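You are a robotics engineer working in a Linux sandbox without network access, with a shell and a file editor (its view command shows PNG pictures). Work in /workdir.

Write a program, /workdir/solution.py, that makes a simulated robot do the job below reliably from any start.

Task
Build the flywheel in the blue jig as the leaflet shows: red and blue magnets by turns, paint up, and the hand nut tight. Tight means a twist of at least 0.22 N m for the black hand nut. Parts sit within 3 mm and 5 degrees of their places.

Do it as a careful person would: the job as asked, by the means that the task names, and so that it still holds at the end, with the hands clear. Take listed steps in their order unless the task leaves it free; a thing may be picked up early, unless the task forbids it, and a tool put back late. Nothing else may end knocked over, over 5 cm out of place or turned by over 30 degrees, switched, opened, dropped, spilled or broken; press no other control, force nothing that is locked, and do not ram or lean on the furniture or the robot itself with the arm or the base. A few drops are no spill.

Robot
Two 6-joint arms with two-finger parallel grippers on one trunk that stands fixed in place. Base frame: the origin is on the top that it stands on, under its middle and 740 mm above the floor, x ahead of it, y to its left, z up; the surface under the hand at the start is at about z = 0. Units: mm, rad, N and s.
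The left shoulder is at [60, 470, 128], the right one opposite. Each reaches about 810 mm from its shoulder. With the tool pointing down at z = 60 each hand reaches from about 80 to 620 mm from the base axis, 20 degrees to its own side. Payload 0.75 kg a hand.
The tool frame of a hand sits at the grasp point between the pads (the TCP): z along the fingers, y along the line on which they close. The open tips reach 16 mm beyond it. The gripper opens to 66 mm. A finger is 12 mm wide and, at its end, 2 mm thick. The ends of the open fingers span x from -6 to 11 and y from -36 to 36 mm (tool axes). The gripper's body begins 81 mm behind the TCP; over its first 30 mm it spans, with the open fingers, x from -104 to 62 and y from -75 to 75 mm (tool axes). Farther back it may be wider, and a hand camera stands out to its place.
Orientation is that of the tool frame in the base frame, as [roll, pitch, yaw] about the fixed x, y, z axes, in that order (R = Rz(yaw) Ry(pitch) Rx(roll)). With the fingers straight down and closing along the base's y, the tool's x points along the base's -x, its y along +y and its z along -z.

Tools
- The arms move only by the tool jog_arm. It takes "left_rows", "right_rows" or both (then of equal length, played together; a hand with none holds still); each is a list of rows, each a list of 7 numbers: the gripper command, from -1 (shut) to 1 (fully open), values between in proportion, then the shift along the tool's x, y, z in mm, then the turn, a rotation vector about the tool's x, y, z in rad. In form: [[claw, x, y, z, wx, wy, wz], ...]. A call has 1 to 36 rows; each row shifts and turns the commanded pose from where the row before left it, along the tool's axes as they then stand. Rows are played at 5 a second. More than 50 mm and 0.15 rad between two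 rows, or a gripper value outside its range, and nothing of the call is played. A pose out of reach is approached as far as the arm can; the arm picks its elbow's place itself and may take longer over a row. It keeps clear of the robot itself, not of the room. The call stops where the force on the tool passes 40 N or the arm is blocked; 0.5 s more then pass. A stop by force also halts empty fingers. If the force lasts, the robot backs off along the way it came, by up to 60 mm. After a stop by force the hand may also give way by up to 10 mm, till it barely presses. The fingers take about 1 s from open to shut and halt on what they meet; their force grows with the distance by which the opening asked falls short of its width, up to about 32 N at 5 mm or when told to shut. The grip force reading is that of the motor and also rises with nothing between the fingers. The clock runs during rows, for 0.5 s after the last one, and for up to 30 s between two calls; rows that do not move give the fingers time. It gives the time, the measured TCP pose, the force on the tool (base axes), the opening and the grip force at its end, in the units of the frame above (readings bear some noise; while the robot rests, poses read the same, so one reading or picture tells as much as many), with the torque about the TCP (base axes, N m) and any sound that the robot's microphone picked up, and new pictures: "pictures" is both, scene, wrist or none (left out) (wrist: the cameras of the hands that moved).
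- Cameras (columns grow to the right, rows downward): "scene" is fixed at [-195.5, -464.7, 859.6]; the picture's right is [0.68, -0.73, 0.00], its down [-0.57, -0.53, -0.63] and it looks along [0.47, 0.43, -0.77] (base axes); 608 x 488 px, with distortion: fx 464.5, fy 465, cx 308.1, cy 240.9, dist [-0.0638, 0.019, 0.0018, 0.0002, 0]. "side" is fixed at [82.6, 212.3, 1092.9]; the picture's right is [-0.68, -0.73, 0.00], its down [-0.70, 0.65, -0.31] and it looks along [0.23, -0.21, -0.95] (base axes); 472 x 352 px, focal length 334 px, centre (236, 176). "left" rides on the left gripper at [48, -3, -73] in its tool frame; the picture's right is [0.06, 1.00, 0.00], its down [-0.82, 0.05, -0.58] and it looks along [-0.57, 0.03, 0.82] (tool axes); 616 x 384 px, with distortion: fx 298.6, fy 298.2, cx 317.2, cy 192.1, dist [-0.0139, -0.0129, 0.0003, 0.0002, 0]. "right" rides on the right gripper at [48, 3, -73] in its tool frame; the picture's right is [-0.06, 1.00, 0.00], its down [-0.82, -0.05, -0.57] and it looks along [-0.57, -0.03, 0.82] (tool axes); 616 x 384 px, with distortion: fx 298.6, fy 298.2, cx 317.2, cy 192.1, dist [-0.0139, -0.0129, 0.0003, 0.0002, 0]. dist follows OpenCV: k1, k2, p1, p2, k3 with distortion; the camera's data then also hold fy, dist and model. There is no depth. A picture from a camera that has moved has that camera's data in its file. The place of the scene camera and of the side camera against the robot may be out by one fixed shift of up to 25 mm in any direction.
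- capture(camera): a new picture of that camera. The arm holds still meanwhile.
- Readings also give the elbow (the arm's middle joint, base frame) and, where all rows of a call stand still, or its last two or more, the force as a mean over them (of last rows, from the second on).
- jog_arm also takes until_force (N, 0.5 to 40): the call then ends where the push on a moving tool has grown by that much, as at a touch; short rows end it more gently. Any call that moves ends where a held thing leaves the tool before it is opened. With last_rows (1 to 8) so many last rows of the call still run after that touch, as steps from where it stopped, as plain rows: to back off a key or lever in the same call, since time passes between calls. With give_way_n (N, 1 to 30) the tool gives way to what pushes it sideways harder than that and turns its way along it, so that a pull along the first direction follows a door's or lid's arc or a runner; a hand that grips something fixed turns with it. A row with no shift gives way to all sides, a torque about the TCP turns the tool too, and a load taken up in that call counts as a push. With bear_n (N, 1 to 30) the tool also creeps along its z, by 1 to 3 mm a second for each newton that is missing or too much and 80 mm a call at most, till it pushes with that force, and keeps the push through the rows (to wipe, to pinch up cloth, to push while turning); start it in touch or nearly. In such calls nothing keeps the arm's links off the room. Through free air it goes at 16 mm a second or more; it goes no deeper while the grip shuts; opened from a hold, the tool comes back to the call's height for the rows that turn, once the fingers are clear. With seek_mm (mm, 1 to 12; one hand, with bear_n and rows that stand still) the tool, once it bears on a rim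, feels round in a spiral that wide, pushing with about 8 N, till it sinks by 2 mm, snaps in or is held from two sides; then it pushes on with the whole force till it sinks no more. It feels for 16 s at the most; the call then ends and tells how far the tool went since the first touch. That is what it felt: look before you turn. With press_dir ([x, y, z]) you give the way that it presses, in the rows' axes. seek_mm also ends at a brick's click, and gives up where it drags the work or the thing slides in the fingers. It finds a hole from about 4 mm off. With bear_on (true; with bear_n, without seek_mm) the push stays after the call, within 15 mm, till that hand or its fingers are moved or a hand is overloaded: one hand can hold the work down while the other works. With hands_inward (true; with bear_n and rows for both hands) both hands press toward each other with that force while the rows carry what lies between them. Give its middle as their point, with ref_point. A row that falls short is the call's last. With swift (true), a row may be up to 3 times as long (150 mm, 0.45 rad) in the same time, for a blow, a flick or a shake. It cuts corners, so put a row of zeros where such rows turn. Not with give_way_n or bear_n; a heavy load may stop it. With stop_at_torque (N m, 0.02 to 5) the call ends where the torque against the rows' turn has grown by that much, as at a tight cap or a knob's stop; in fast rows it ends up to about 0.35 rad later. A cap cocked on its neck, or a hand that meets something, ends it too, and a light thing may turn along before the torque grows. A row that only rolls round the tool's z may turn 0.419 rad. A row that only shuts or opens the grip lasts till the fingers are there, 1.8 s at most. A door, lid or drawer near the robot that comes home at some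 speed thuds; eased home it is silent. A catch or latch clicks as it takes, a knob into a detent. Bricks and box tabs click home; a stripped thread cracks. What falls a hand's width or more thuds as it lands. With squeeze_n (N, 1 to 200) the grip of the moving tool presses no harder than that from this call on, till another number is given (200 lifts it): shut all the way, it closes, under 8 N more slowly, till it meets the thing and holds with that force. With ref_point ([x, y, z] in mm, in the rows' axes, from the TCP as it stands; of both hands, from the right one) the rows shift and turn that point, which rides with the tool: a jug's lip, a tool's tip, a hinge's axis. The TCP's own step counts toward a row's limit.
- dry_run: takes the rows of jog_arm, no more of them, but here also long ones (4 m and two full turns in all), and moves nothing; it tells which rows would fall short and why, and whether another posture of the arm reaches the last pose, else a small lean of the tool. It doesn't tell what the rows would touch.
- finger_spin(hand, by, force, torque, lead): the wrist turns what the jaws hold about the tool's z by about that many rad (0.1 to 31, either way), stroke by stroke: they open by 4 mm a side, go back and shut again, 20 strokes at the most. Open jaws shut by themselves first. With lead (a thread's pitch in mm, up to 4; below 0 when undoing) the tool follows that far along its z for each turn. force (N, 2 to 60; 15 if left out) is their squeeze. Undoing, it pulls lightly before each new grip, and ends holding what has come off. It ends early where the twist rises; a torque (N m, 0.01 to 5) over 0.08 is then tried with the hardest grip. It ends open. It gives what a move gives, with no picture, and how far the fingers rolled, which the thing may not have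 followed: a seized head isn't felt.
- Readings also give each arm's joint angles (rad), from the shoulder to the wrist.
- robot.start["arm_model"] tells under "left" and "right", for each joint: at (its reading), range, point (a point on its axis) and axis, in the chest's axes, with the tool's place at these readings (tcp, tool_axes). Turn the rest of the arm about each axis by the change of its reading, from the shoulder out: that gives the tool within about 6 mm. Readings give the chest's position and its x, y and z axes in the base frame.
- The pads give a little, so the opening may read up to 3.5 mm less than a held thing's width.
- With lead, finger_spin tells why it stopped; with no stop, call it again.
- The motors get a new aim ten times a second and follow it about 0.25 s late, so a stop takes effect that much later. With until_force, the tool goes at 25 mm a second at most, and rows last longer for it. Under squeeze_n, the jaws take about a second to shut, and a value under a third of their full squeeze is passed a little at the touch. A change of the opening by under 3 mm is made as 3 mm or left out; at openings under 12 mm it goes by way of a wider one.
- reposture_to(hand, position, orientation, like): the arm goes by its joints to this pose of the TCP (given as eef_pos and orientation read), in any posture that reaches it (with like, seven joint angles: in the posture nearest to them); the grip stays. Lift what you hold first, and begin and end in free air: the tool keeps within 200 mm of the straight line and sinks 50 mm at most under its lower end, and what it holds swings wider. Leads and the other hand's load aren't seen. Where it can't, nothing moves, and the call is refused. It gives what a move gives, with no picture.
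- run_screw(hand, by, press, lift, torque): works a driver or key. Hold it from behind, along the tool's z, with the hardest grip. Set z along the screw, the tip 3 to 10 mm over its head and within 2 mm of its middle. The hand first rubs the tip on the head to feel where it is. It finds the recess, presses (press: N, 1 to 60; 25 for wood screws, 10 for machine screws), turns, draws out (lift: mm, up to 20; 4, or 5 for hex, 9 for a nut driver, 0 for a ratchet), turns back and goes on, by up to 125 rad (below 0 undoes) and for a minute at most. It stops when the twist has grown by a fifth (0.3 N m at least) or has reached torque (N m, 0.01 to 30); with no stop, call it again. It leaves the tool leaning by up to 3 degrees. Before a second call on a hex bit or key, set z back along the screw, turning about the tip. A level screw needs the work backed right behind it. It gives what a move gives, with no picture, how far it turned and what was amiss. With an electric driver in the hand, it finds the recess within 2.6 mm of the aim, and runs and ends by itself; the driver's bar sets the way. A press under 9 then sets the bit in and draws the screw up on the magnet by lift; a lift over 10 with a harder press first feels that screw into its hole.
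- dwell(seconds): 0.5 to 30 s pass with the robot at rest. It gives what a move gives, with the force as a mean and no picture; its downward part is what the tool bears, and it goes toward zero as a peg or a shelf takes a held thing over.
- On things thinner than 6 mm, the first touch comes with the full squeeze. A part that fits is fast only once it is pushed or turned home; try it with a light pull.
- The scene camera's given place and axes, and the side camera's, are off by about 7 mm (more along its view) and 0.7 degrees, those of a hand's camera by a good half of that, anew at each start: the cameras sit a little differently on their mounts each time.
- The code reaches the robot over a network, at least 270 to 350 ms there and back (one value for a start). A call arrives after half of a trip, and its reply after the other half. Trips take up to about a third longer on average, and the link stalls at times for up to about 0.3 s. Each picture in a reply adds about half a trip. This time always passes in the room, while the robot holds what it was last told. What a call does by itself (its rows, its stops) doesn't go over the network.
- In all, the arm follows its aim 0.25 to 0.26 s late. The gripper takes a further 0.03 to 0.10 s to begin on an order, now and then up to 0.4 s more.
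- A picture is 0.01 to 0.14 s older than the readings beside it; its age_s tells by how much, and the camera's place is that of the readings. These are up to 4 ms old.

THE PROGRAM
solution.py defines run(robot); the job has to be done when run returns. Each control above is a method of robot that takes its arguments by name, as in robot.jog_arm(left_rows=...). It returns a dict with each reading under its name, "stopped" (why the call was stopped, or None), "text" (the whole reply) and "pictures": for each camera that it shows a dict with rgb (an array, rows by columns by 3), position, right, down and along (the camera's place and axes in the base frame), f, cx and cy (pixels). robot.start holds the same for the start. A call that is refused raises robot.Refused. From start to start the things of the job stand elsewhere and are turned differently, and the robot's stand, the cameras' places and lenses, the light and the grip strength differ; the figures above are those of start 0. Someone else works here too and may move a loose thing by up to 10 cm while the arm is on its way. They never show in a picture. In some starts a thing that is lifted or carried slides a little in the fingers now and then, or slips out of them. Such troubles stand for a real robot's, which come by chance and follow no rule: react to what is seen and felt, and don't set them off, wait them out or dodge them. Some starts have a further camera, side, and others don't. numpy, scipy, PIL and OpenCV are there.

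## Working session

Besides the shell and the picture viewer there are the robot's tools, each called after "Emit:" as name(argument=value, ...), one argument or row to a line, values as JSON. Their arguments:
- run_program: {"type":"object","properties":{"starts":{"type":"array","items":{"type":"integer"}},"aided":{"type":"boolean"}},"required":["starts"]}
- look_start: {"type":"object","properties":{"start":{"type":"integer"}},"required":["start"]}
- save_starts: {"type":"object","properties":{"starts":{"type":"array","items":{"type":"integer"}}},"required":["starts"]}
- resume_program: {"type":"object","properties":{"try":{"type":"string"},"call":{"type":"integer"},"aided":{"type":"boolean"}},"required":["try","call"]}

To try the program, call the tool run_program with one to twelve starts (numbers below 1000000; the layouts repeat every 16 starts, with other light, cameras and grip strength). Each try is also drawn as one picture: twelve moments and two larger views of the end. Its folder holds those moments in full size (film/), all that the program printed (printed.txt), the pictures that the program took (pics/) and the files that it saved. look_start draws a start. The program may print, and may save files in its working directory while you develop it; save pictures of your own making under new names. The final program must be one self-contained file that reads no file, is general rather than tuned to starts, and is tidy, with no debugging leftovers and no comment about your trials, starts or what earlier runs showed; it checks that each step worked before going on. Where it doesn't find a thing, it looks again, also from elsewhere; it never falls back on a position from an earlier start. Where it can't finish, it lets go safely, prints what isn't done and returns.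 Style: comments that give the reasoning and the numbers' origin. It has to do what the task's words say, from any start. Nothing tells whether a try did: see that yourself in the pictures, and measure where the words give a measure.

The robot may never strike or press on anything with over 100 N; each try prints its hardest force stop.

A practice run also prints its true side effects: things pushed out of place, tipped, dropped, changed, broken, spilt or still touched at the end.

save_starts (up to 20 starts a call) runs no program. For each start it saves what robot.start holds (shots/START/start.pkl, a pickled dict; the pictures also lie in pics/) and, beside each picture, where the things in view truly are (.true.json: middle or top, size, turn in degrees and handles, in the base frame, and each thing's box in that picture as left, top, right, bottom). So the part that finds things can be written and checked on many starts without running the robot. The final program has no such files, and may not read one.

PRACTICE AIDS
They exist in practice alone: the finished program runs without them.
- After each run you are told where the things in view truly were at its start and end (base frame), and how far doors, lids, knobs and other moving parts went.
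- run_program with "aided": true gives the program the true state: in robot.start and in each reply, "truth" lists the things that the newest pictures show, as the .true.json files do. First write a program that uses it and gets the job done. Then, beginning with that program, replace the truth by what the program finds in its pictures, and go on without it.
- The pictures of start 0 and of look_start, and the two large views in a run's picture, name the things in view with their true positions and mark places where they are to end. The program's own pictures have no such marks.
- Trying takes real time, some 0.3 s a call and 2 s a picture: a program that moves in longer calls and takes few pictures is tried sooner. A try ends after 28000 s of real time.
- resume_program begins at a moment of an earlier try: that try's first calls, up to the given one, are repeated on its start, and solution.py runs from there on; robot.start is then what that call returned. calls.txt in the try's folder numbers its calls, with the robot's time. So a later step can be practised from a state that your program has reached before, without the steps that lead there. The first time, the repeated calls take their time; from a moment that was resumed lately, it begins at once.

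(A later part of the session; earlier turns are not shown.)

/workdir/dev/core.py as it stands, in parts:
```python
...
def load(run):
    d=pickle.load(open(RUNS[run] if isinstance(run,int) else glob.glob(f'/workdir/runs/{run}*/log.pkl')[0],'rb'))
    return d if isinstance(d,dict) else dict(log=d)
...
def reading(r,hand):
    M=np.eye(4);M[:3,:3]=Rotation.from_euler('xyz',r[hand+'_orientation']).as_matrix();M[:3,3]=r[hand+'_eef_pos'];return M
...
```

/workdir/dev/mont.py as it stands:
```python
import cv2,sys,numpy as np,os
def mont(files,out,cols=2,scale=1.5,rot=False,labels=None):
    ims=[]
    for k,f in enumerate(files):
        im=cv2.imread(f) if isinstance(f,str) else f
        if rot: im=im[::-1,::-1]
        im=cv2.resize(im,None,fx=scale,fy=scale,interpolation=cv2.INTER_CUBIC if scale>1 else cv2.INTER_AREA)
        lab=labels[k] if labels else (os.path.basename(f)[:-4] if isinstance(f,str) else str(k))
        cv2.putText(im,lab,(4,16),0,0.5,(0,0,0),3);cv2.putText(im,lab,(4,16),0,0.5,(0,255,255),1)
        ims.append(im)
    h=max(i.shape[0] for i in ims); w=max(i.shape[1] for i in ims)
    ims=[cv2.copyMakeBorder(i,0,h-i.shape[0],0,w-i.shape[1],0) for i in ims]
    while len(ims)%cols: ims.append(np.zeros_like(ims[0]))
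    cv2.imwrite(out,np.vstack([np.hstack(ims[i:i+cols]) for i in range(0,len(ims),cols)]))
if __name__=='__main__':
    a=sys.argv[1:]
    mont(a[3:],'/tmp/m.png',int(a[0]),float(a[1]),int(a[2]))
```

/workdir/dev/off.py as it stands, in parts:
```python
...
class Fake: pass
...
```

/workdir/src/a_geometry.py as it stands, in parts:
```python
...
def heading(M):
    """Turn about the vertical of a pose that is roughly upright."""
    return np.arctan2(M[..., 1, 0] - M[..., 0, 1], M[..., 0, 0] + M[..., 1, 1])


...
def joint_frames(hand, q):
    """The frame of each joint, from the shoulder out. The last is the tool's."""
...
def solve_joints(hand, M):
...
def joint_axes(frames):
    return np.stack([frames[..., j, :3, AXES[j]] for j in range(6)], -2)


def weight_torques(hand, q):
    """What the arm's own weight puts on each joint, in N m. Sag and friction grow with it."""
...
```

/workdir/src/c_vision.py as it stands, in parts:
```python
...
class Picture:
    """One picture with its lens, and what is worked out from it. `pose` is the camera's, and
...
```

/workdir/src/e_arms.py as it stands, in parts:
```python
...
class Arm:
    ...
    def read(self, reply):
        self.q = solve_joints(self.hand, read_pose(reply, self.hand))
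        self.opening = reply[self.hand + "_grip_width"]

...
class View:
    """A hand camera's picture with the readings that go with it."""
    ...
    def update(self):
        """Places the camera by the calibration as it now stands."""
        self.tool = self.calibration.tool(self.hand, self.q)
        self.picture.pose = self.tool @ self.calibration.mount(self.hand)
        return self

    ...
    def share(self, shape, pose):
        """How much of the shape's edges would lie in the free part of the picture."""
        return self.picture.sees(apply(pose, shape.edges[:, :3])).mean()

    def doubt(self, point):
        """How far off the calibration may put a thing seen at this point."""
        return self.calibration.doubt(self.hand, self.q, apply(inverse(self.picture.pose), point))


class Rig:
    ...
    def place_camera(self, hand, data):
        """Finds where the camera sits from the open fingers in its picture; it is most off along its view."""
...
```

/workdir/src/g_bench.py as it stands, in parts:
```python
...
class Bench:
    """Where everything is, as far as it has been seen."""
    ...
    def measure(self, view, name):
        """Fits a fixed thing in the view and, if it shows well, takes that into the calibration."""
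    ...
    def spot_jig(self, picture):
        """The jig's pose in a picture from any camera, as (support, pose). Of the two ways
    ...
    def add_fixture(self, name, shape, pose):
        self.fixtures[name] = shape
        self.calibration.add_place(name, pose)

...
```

View /workdir/start0/pics/000_scene.png

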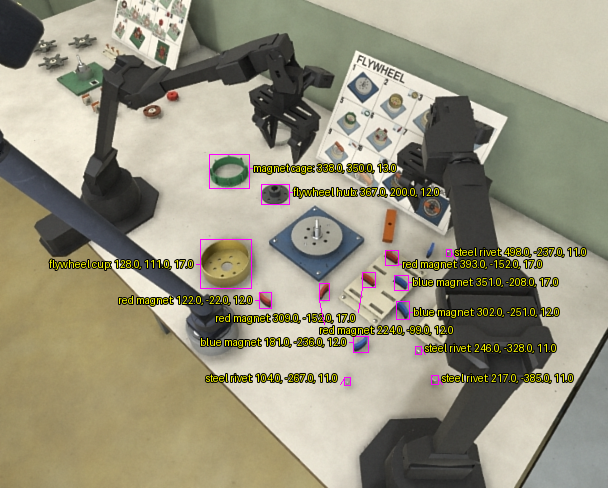

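```bash
cd /workdir/dev; cat cal1.py | head -50; cat > dbg1.py <<'E'
from off import *
s=int(sys.argv[1])
d=load(s);rb=Fake();rb.start=d['start'];rig=Rig(rb);b=Bench(rig.calibration);cal=rig.calibration
for h in SIDE: print(rig.place_camera(h,d['start']['pictures'][h]))
sup,pose=b.spot_jig(Picture(d['start']['pictures']['scene']));print(s,'jig from scene %.2f'%sup,pose[:2,3],heading(pose)/DEG)
b.add_fixture('jig',JIG,pose)
views=[]
for r in d['log']:
    if r['tag']=='odd': continue
    a=rig.arms[r['hand']];a.read(r);views.append(View(rig.calibration,a,r['pictures'][r['hand']]));views[-1].tag=r['tag']
jv=[v for v in views if v.tag=='jig'];k=min(2,len(jv)-1);jv=jv[k:]+jv[:k]
sup,pose=b.spot_jig(jv[0].picture);print(sup,pose[:2,3],heading(pose)/DEG);i=cal.first['jig'];cal.values[i:i+3]=cal.means[i:i+3]=[*pose[:2,3],heading(pose)]
for v in jv+[v for v in views if v.tag!='jig']:
    print(v.hand,v.tag,'share %.2f'%v.update().share(JIG,b.jig()),2*v.doubt(b.jig()[:3,3])*[1,1,1,57,57,57],b.measure(v,'jig'),cal.values[i:i+3]*[1,1,57.3],cal.arm(v.hand)[:6]*1e3)
E
python3 dbg1.py 0
```

```text
from core import *
JXY={0:(330,0),4:(330,0),8:(330,0),1:(280,-150),2:(330,-200),6:(330,-200),3:(230,0),5:(280,0),7:(280,50),15:(280,50),9:(330,-100),10:(330,-100),11:(330,-100),12:(330,-100),13:(330,-50),14:(330,-50)}
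def fit_fingers(p,mount,w):
    sg=Sighting(p,mount,finger_shape(w),held=True)
    found=sg.search([shift(*mount[:3,2]*k) for k in range(-22,23,2)],14,3)
    fits=[sg.refine(pose,spread(6,6,.5,.5),np.eye(4),tolerances=(4,3,2.5,2,1.5,1.2,1,.8,.8)) for _,pose in found]
    return sg,max(fits,key=lambda f:f.support)
class V:
    def __init__(s,cal,r,hand):
        s.cal,s.hand,s.r=cal,hand,r;s.p=Picture(r['pictures'][hand]);s.q=solve_joints(hand,reading(r,hand));s.w=r[hand+'_grip_width']
        for c in finger_hulls(s.w): s.p.cover(apply(inverse(cal.mount(hand)),c))
    def cam(s):
        s.p.pose=s.cal.tool(s.hand,s.q)@s.cal.mount(s.hand);return s.p.pose
    def find(s,shape,poses,extra=0,keep=2):
        sg=Sighting(s.p,s.cam(),shape);pose=poses[0]
        pts=apply(pose,shape.edges[:,:3])
        if s.p.sees(pts).mean()<.45: return sg,Fit(pose)
        d=s.cal.doubt(s.hand,s.q,apply(sg.to_camera@pose,sg.middle))
        reach=3*np.hypot(d[:2].max(),d[2])+extra+2
        d=2*d+spread(1+extra,1,.3,.3+extra/2)
        tol=(6,5,4,3,2.5,2,1.5,1.2,1,.8,.8) if d[2]>6 else (3,2.5,2,1.5,1.2,1,.8,.8)
        fits=[sg.refine(p,d,tolerances=tol) for _,p in sg.search(poses,reach,keep)]
        return sg,max(fits,key=lambda f:f.support)
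def begin(d):
    st=d['start'];mounts={h:inverse(reading(st,h))@Picture(st['pictures'][h]).pose for h in SIDE};cal=Calibration(mounts)
    for h in SIDE:
        sg,f=fit_fingers(Picture(st['pictures'][h]),mounts[h],st[h+'_grip_width']);cal.add_fingers(h,sg,f)
    cal.solve(3);return cal
def truths(d):
    T={}
    for r in [d['start']]+d['log']:
        for t in r.get('truth',[]): T[(t['name'],tuple(t['centre']))]=t
    return list(T.values())
SHP={'flywheel cup':(CUP,90),'flywheel hub':(HUB,90),'magnet cage':(CAGE,0)}
if __name__=='__main__':
  for s in map(int,sys.argv[1:]):
    t0=time.time();d=load(s);cal=begin(d);J=shift(*JXY[s]);ims=[];lab=[]
    views=[V(cal,r,r['hand']) for r in d['log']];obs=[]
    jv=[v for v in views if v.r['tag']=='jig'];jv=jv[2:]+jv[:2]
    for i,v in enumerate(jv+[v for v in views if v.r['tag']!='jig']):
        sg,f=v.find(JIG,[cal.place('jig')] if i else [J@rot(2,a*DEG) for a in range(-12,13,4)],0 if i else 20)
        if f.support>.55:
            if not i: cal.add_place('jig',f.pose)
            cal.add(v.hand,v.q,sg,f,'jig');cal.solve(3 if i<3 else 1);obs.append(('jig',v))
        if f.seen: ims.append(overlay([(sg,f.pose)],2));lab.append('%s %.2f'%(v.hand[0],f.support))
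    print(s,'jig',cal.values[cal.first['jig']:][:3]*[1,1,57.3],np.sqrt(np.diag(cal.covariance))[cal.first['jig']:][:3]*[1,1,57.3])
    for name,shape,off in(('mr',MAGNET_RACK,(0,-180)),('rr',RIVET_RACK,(13.5,-325.5))):
        for v in views:
            if v.hand=='left': continue
            known=name in cal.first
True
True
0 jig from scene 0.93 [329.81  -5.46] -0.6142116945830186
0.3349155649411424 [306.64  -3.6 ] -88.44102340288501
right jig share 0.78 [34.54 29.03 21.03  4.69  4.98  5.46] True [335.71   0.   -89.6 ] [  1.19   1.75   0.22 -83.88 -17.88   9.57]
right jig share 0.91 [16.8  12.8   3.7   0.89  2.34  5.01] True [335.98  -0.45 -92.08] [  1.03   0.72  -2.35 -79.63  -8.61  52.94]
right jig share 0.91 [16.21 11.8   1.81  0.59  0.57  2.13] True [335.24  -0.58 -91.42] [  1.15   1.38  -2.61 -80.2   -3.77  41.94]
right jig share 0.81 [16.12 11.65  1.04  0.53  0.52  1.94] True [335.7   -0.75 -91.53] [  1.29   0.81  -3.07 -82.41  -3.32  43.55]
right jig share 0.82 [16.02 11.63  1.49  0.47  0.33  1.85] True [335.38  -0.97 -91.56] [  1.25   3.14  -2.82 -81.71  -3.5   44.22]
right survey share 0.00 [16.44 11.45  2.53  0.4   0.28  1.78] False [335.38  -0.97 -91.56] [  1.25   3.14  -2.82 -81.71  -3.5   44.22]
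left survey share 0.00 [53.44 38.2  51.28  5.48  4.35  5.04] False [335.38  -0.97 -91.56] [0. 0. 0. 0. 0. 0.]
right survey share 0.00 [16.53 11.46  2.52  0.35  0.33  1.78] False [335.38  -0.97 -91.56] [  1.25   3.14  -2.82 -81.71  -3.5   44.22]
left survey share 0.00 [58.78 36.49 52.06  4.98  4.63  5.3 ] False [335.38  -0.97 -91.56] [0. 0. 0. 0. 0. 0.]
right survey share 0.43 [16.16 11.49  1.35  0.38  0.29  1.79] False [335.38  -0.97 -91.56] [  1.25   3.14  -2.82 -81.71  -3.5   44.22]
left survey share 0.00 [60.38 35.78 55.99  5.39  4.48  5.18] False [335.38  -0.97 -91.56] [0. 0. 0. 0. 0. 0.]
right survey share 0.59 [16.1  11.62  0.94  0.38  0.3   1.78] True [335.5   -0.99 -91.39] [  1.02   3.36  -2.78 -81.59  -4.12  41.37]
left survey share 0.03 [43.74 35.38 38.35  5.39  4.49  5.17] False [335.5   -0.99 -91.39] [0. 0. 0. 0. 0. 0.]
right survey share 0.32 [16.13 11.77  2.56  0.34  0.33  1.74] False [335.5   -0.99 -91.39] [  1.02   3.36  -2.78 -81.59  -4.12  41.37]
left survey share 0.01 [44.89 34.62 36.22  5.27  4.65  5.15] False [335.5   -0.99 -91.39] [0. 0. 0. 0. 0. 0.]
right survey share 0.15 [16.23 11.84  3.5   0.42  0.33  1.74] False [335.5   -0.99 -91.39] [  1.02   3.36  -2.78 -81.59  -4.12  41.37]
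left survey share 0.70 [38.6  32.12 25.35  5.1   4.73  5.27] False [335.5   -0.99 -91.39] [0. 0. 0. 0. 0. 0.]
right survey share 0.00 [16.6  11.53  3.32  0.33  0.41  1.74] False [335.5   -0.99 -91.39] [  1.02   3.36  -2.78 -81.59  -4.12  41.37]
left survey share 0.75 [38.1  33.73 22.2   4.97  4.94  5.18] True [325.     5.65 -90.24] [ -1.64   0.96  -2.68   2.22 -15.54  41.18]
right survey share 0.00 [9.53 7.16 3.19 0.33 0.42 1.05] False [325.     5.65 -90.24] [ 20.45   3.55  -2.82 -81.52  -4.17  40.81]
left survey share 0.05 [7.08 9.92 5.95 0.79 0.79 1.14] False [325.     5.65 -90.24] [ -1.64   0.96  -2.68   2.22 -15.54  41.18]
right survey share 0.00 [9.78 7.05 3.52 0.3  0.25 1.05] False [325.     5.65 -90.24] [ 20.45   3.55  -2.82 -81.52  -4.17  40.81]
left survey share 0.05 [ 6.86 10.83  8.55  0.87  0.76  1.13] False [325.     5.65 -90.24] [ -1.64   0.96  -2.68   2.22 -15.54  41.18]
```

```bash
cd /workdir/dev; df -h /workdir /tmp | cat; ls ../runs/009_start0 ../runs/007_start0; ls ../runs/007_start0/pics | head -8; du -sh ../runs; cat > stiff.py <<'E'
from core import *
A=[];B=[]
for f in glob.glob('/workdir/runs/0*/log.pkl'):
    d=pickle.load(open(f,'rb'))
    if not isinstance(d,dict) or 'calls' not in d: continue
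    for c in d['calls']:
        h=c['hand']
        if c['stopped']: continue
        q=solve_joints(h,reading(c,h));qc=solve_joints(h,c['cmd']);fr=joint_frames(h,q);ax=joint_axes(fr)
        F=np.array(c[h+'_contact_force']);M=np.array(c[h+'_moment'])
        tau=np.cross(ax,fr[5,:3,3]-fr[:,:3,3])@F/1e3+ax@M
        if abs(q-qc).max()<.06: A.append(np.c_[q-qc,weight_torques(h,q),np.ones(6)]);B.append(tau)
A=np.array(A);B=np.array(B);print(A.shape)
for j in range(6):
    x=np.linalg.lstsq(A[:,j],B[:,j],rcond=None)[0];r=B[:,j]-A[:,j]@x
    print(j,x,'res %.3f'%r.std(),'tau sd %.3f'%B[:,j].std(),'lag mean %.1f sd %.1f mrad'%(1e3*A[:,j,0].mean(),1e3*A[:,j,0].std()))
E
python3 stiff.py
```

```text
Filesystem      Size  Used Avail Use% Mounted on
/dev/vda        252G  2.6G   79G   4% /
/dev/vda        252G  2.6G   79G   4% /
../runs/007_start0:
calls.txt
film
film.png
log.pkl
out.txt
pics
printed.txt
solution.py

../runs/009_start0:
calls.txt
film
film.png
fr.pkl
out.txt
pics
printed.txt
solution.py
000_left.json
000_left.png
000_right.json
000_right.png
000_scene.json
000_scene.png
000_side.json
000_side.png
708M	../runs
(307, 6, 3)
0 [ 4.32  0.   -0.05] res 0.382 tau sd 0.383 lag mean 1.3 sd 4.6 mrad
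1 [-13.02   0.1    0.12] res 0.894 tau sd 0.931 lag mean 9.3 sd 10.6 mrad
2 [101.12   2.27  -8.31] res 2.660 tau sd 2.907 lag mean -1.6 sd 11.0 mrad
3 [-1.01 -0.25  0.01] res 0.147 tau sd 0.151 lag mean -4.4 sd 6.8 mrad
4 [-17.99  -9.3    0.71] res 1.847 tau sd 1.979 lag mean 1.4 sd 7.4 mrad
5 [ 1.54  0.22 -0.  ] res 0.037 tau sd 0.038 lag mean 2.0 sd 6.4 mrad
```

```bash
cd /workdir/dev; cat ../runs/009_start0/solution.py | head -60; ls ../runs/008_start0 ../runs/010_start0; head -30 ../runs/008_start0/out.txt | cut -c1-220; sed -n 1,40p ../runs/003_start0/printed.txt | cut -c1-220
```

```text
import sys; sys.path.insert(0,'/workdir/dev')
from lib1 import *
def run(robot):
    sys.stdout=open('out.txt','w',buffering=1);a=A(robot);h='right';out=[]
    rng=np.random.default_rng(1)
    a.go('left',T(Rdown(),[250,400,200]))
    def to(q,tag,hold=0):
        n=1+(np.linalg.norm(fk(h,q)[:3,3]-a.cmd[h][:3,3])>35 or np.linalg.norm(rv(fk(h,q)[:3,:3].T@a.cmd[h][:3,:3]))>.13);r=a.send(h,path(h,a.cmd[h],fk(h,q),n),hold=hold,quiet=True);out.append((tag,r['time_s'],q.copy(),ik(h,pose(r,h),False),joints(r,h),r[h+'_contact_force']))
    for pi,(p,yaw,pitch) in enumerate((((330,-30,130),60,0),((260,-330,90),110,0),((330,-100,140),-20,25))):
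        M=T(Rdown(yaw,pitch),p);a.up(h,200);M2=M.copy();M2[2,3]=200;a.go(h,M2);a.go(h,M);q0=ik(h,M)
        to(q0,(pi,'hold'));to(q0,(pi,'hold'),5)
        amp=np.array([10,36,30,24,24,24])*1e-3
        for s in (.25,.5,.75,1,1.1,1.2,1,.75,.5,.25,0,-.25,-.5,-.75,-1,-1.1,-1.2,-1.2,-.5,0,.5,1,1,-1,-1):
            to(q0+s*amp,(pi,'ramp'))
        for i in range(14): to(q0+amp*rng.uniform(-1.3,1.3,6),(pi,'rand'))
    pickle.dump(out,open('fr.pkl','wb'))
../runs/008_start0:
calls.txt
film
film.png
out.txt
pics
printed.txt
solution.py

../runs/010_start0:
calls.txt
film
film.png
log.pkl
out.txt
pics
printed.txt
solution.py
 l t 2.7 rt 5 cmd [250. 400. 200.] err [ 2.9 -0.9  1.1] [-0.5  0.1  0.1] F [5.4, -2.5, 3.9] w 65.9 0.1  
 r t 6.2 rt 12 cmd [330. -30. 200.] err [-2.6 -0.9 -0.6] [-0.3 -0.1 -0. ] F [-9.0, -15.2, -6.9] w 65.9 0.1  
 r t 7.4 rt 14 cmd [330. -30. 130.] err [ 0.   1.2 -8.9] [-1.2  0.3 -0. ] F [7.5, 13.2, 1.6] w 65.9 0.1  
 l t 3.1 cmd [250. 400. 280.] err [ 2.8  0.6 -0.2] [-0.9 -0.   0.2] F [5.7, -2.5, 4.1] w 65.9 0.1 
 r t 4.9 cmd [ 330. -200.  150.] err [ 1.2 -0.9  4.8] [ 0.4 -0.2  0.3] F [0.9, 0.3, 4.7] w 65.9 0.0 
 r t 5.9 cmd [ 330. -200.  150.] err [ 1.5 -0.6  4. ] [ 0.4 -0.2  0.3] F [-0.1, 0.2, 3.7] w 65.9 0.0 
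 r t 6.9 cmd [ 330. -200.  150.] err [ 1.4 -0.6  3.8] [ 0.4 -0.2  0.3] F [0.6, -0.6, 4.2] w 65.9 0.0 
 r t 7.9 cmd [ 330. -200.  150.] err [ 1.4 -0.6  3.5] [ 0.4 -0.1  0.3] F [-0.3, -0.4, 4.7] w 65.9 0.0 
 r t 8.9 cmd [ 330. -200.  150.] err [ 1.1 -0.9  3.4] [ 0.4 -0.1  0.3] F [0.7, 0.2, 3.4] w 65.9 0.1 
small steps
 r t 9.9 cmd [ 331. -200.  150.] err [ 0.5 -0.9  2.1] [0.3 0.  0.3] F [-2.2, -4.4, 0.2] w 65.9 0.1 
 r t 10.9 cmd [ 332. -200.  150.] err [-0.4 -0.9  1.9] [0.2 0.  0.3] F [-3.7, -4.0, 0.2] w 65.9 0.1 
 r t 11.9 cmd [ 333. -200.  150.] err [-1.4 -0.6  0.7] [0.1 0.1 0.3] F [-5.9, -5.3, -1.4] w 65.9 0.2 
 r t 12.9 cmd [ 334. -200.  150.] err [-1.7 -1.   0.7] [0.1 0.1 0.2] F [-4.8, -4.9, -1.4] w 65.9 0.0 
 r t 14.0 cmd [ 335. -200.  150.] err [-2.1 -0.6 -0.1] [0.1 0.2 0.2] F [-6.6, -6.0, -2.2] w 65.9 0.1 
 r t 15.0 cmd [ 336. -200.  150.] err [-1.6 -0.3  0.1] [0.1 0.1 0.2] F [-7.4, -4.9, -3.5] w 65.9 0.0 
 r t 16.0 cmd [ 335. -200.  150.] err [-0.5 -0.2  0.2] [0.1 0.1 0.2] F [-5.5, -4.2, -1.9] w 65.9 0.1 
 r t 17.0 cmd [ 334. -200.  150.] err [ 0.6 -0.1  0.2] [0.1 0.1 0.2] F [-1.3, -1.4, -1.3] w 65.9 0.1 
 r t 18.0 cmd [ 333. -200.  150.] err [1.4 0.  0.2] [0.1 0.1 0.2] F [2.7, 2.6, 2.2] w 65.9 0.0 
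 r t 19.0 cmd [ 332. -200.  150.] err [2.2 0.  0.1] [0.1 0.1 0.2] F [3.0, 2.4, 1.7] w 65.9 0.0 
 r t 20.1 cmd [ 331. -200.  150.] err [ 2.7 -0.1 -0.3] [0.1 0.2 0.2] F [4.2, 3.1, 2.1] w 65.9 0.0 
 r t 21.1 cmd [ 330. -200.  150.] err [ 2.1  0.3 -1.3] [-0.1  0.3  0.3] F [5.1, 5.1, 1.9] w 65.9 0.0 
 r t 22.1 cmd [ 330. -199.  150.] err [ 1.9 -0.6 -1.3] [-0.1  0.3  0.1] F [2.2, 1.7, 0.0] w 65.9 0.0 
 r t 23.1 cmd [ 330. -198.  150.] err [ 1.1 -0.9 -1.3] [-0.1  0.3  0.3] F [0.5, 1.3, -0.1] w 65.9 0.2 
 r t 24.1 cmd [ 330. -197.  150.] err [ 0.4 -1.  -1.5] [-0.1  0.3  0.1] F [-1.6, -2.9, -1.4] w 65.9 0.0 
 r t 25.1 cmd [ 330. -196.  150.] err [ 0.4 -1.9 -1.4] [-0.1  0.3  0.1] F [-4.3, -5.6, -3.1] w 65.9 0.0 
 r t 26.1 cmd [ 330. -195.  150.] err [-0.4 -2.  -1. ] [-0.   0.3  0.1] F [-5.2, -5.6, -2.9] w 65.9 0.0 
 r t 27.1 cmd [ 330. -194.  150.] err [ 0.7 -1.9  0.4] [0.2 0.1 0.2] F [-6.5, -6.2, -3.1] w 65.9 0.1 
 r t 28.1 cmd [ 330. -195.  150.] err [ 0.8 -0.9  0.5] [0.2 0.1 0.2] F [-1.7, -2.2, -0.8] w 65.9 0.0 
 r t 29.1 cmd [ 330. -196.  150.] err [0.8 0.2 0.5] [0.2 0.1 0.2] F [-2.0, -2.0, -0.9] w 65.9 0.1 
 r t 30.2 cmd [ 330. -197.  150.] err [0.8 1.1 0.5] [0.2 0.1 0.2] F [1.7, 1.8, 0.5] w 65.9 0.0 
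 r t 31.2 cmd [ 330. -198.  150.] err [ 0.7  1.1 -0.1] [0.1 0.2 0.1] F [3.9, 4.9, 2.2] w 65.9 0.0 
 r t 32.2 cmd [ 330. -199.  150.] err [ 0.4  1.4 -1.1] [0.  0.3 0.1] F [5.5, 5.6, 1.4] w 65.9 0.0 
 r t 33.2 cmd [ 330. -200.  150.] err [ 0.2  1.3 -2. ] [-0.2  0.4  0.1] F [6.2, 6.2, 2.4] w 65.9 0.2 
 r t 34.2 cmd [ 330. -200.  151.] err [ 0.1  1.2 -3. ] [-0.2  0.4  0.1] F [5.7, 5.1, -0.7] w 65.9 0.0 
 r t 35.2 cmd [ 330. -200.  152.] err [ 0.1  1.1 -3.9] [-0.2  0.5  0.1] F [1.2, 1.0, -3.3] w 65.9 0.1 
 r t 36.2 cmd [ 330. -200.  153.] err [ 0.3  0.3 -4.8] [-0.3  0.6  0.1] F [-0.8, 0.7, -3.0] w 65.9 0.0 
 r t 37.2 cmd [ 330. -200.  154.] err [-0.1 -0.1 -5.6] [-0.4  0.7  0.1] F [1.2, 0.6, -3.9] w 65.9 0.1 
 r t 38.2 cmd [ 330. -200.  155.] err [ 0.  -0.1 -6.4] [-0.4  0.6  0.1] F [0.3, 0.6, -4.1] w 65.9 0.1 
 r t 39.2 cmd [ 330. -200.  156.] err [-0.2 -0.3 -6.3] [-0.4  0.7  0.1] F [-0.8, -1.7, -5.5] w 65.9 0.0 
 r t 40.3 cmd [ 330. -200.  155.] err [-0.1 -0.3 -5.1] [-0.4  0.7  0.1] F [3.1, 2.8, -1.6] w 65.9 0.0 
 r t 41.3 cmd [ 330. -200.  154.] err [-0.1 -0.3 -3.9] [-0.4  0.6  0.1] F [3.4, 4.1, -0.2] w 65.9 0.1 
 r t 42.3 cmd [ 330. -200.  153.] err [ 0.3  0.2 -2.9] [-0.2  0.5  0.1] F [5.4, 5.6, 3.1] w 65.9 0.0 
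```

```bash
cd /workdir/dev; cat > stiff.py <<'E'
from core import *
d=pickle.load(open('/workdir/runs/010_start0/log.pkl','rb'))
A=[];B=[]
for c in d['calls']:
        h=c['hand']
        if h=='left': continue
        q=solve_joints(h,reading(c,h));qc=solve_joints(h,c['cmd']);fr=joint_frames(h,q);ax=joint_axes(fr)
        F=np.array(c[h+'_contact_force']);M=np.array(c[h+'_moment'])
        tau=np.cross(ax,fr[5,:3,3]-fr[:,:3,3])@F/1e3+ax@M
        A.append(q-qc);B.append(tau)
A=np.array(A);B=np.array(B);print(A.shape)
for j in range(6):
    x=np.polyfit(A[:,j],B[:,j],1);print(j,x,np.corrcoef(A[:,j],B[:,j])[0,1])
print(np.c_[A*1e3,B][3:30])
print(d['calls'][5]['text'])
E
python3 stiff.py
```

```text
(30, 6)
0 [23.8  -0.04] 0.1595272962393231
1 [-12.53  -0.03] -0.0888495632164751
2 [294.18   3.67] 0.4591698835344926
3 [43.49  0.28] 0.2914526609005206
4 [-348.82    3.06] -0.5261145519145074
5 [6.57 0.01] 0.4731342523273334
[[  2.78   6.11  -6.65  -4.61   4.53   0.56  -0.38   0.75   3.    -0.06   2.52  -0.02]
 [  2.58   6.36  -6.77  -4.61   4.39   0.36   0.21   0.29   2.18   0.18   1.97   0.02]
 [  1.63   7.13  -8.12  -4.61   4.97  -0.59   0.43   0.62   2.29   0.25   1.9    0.04]
 [  1.59   7.15  -7.82  -4.61   4.65  -0.63  -0.41   0.58   2.27  -0.06   1.92   0.03]
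 [  1.48   7.79  -8.95  -4.61   5.14  -0.74  -0.01  -0.13   1.74   0.09   1.78  -0.02]
 [  0.89   7.75 -10.55  -5.6    4.78  -0.29   0.2    1.59   4.04   0.17   2.83   0.  ]
 [ -0.06   7.74 -10.85  -5.6    5.1   -1.24  -0.33   0.05   1.18  -0.04   1.09   0.  ]
 [ -1.1    7.35  -9.84  -5.6    4.47  -2.29  -0.26   1.69   3.79  -0.04   2.54   0.01]
 [ -2.05   9.22 -13.46  -5.61   8.22  -3.25   0.37   1.73   3.88   0.19   2.6   -0.02]
 [ -1.31   7.04 -10.29  -5.6    5.25  -2.5   -0.3   -1.08  -0.93  -0.08  -0.19  -0.01]
 [ -2.1    8.72 -12.58  -5.6    7.85  -3.3    0.04  -1.35  -1.04   0.1   -0.18  -0.03]
 [ -3.01   8.93 -12.28  -5.59   7.37  -4.21   0.39   0.1    1.29   0.2    1.13  -0.02]
 [ -3.33   8.82 -11.76  -5.58   6.97  -4.53  -0.64   0.35   1.22  -0.15   0.91  -0.01]
 [ -2.63   9.4  -12.78  -5.56   7.44  -3.83  -0.51   0.17   1.34  -0.16   1.15  -0.01]
 [ -1.61   8.45 -11.77  -5.54   7.41  -2.81   0.18   0.36   1.31   0.14   1.    -0.01]
 [ -1.93   8.34 -11.25  -5.52   7.01  -3.13  -0.03  -0.46   0.03   0.05   0.37  -0.04]
 [ -2.16   8.65 -11.13  -5.52   6.59  -5.36   0.02   0.39   1.39   0.07   1.08  -0.02]
 [ -0.68   8.03 -17.71  -5.55  11.82  -1.85  -0.03  -0.96   0.22  -0.01   0.93  -0.05]
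 [ -0.39   7.06 -19.02  -5.6   12.09  -1.51  -0.15  -1.8   -1.74  -0.01  -0.51   0.02]
 [ -0.3    7.48 -17.43  -5.51  14.08  -1.39   0.05  -1.35  -0.33   0.06   0.54  -0.03]
 [ -0.16   4.83  -6.42  -5.54   4.71  -3.14  -0.23  -1.58  -2.36  -0.03  -1.2   -0.  ]
 [ -0.19   5.86 -14.26  -5.57  10.53  -3.15  -0.22  -1.67  -1.99  -0.04  -0.81   0.02]
 [ -0.17   3.55  -6.18  -5.55   5.75  -3.06  -0.06  -2.08  -2.32   0.02  -0.86  -0.01]
 [  0.09  16.85 -15.47  -6.33  10.77  -0.69   0.05  -1.36  -3.28   0.09  -2.13  -0.  ]
 [ -0.39  29.96 -15.77  -6.04  10.95  -1.15   0.12  -0.78  -4.28   0.09  -3.3   -0.02]
 [ -0.59  32.69 -14.17  -6.03   9.62  -3.29  -0.07  -0.59  -4.49   0.02  -3.56  -0.  ]
 [ -0.78  29.96 -10.45  -6.03   6.65  -1.41  -0.11   0.07  -3.67  -0.01  -3.19  -0.  ]]
time_s: 10.2
left_eef_pos: [251.7, 399.7, 200.2]
left_orientation: [-3.129, -0.002, -3.14]
left_contact_force: [3.7, -1.7, 3.4]
left_mean force: [3.52, -2.43, 2.32]
left_moment: [0.16, 0.14, 0.04]
left_grip_width: 65.9
left_gripper_force: 0.0
left_joint angles: [0.34, -0.513, 0.0, 2.147, 0.012, 1.506, 0.34]
left_elbow: [-30.2, 502.1, 419.1]
right_eef_pos: [324.6, -14.4, 119.3]
right_orientation: [-3.137, -0.004, -2.092]
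right_contact_force: [-5.2, -8.1, -0.3]
right_mean force: [-5.54, -9.45, -1.15]
right_moment: [0.0, 0.1, -0.02]
right_grip_width: 65.9
right_gripper_force: 0.0
right_joint angles: [1.045, 0.644, 0.0, 0.969, -0.005, 1.532, -0.003]
right_elbow: [174.0, -272.8, 331.9]
right joints allow a turn about the tool's z of: [2.967, -2.967]
chest position: [0.2, -0.2, 127.9]
chest axes: [[1.0, 0.0, 0.0], [0.0, 1.0, 0.0], [0.0, 0.0, 1.0]]
```

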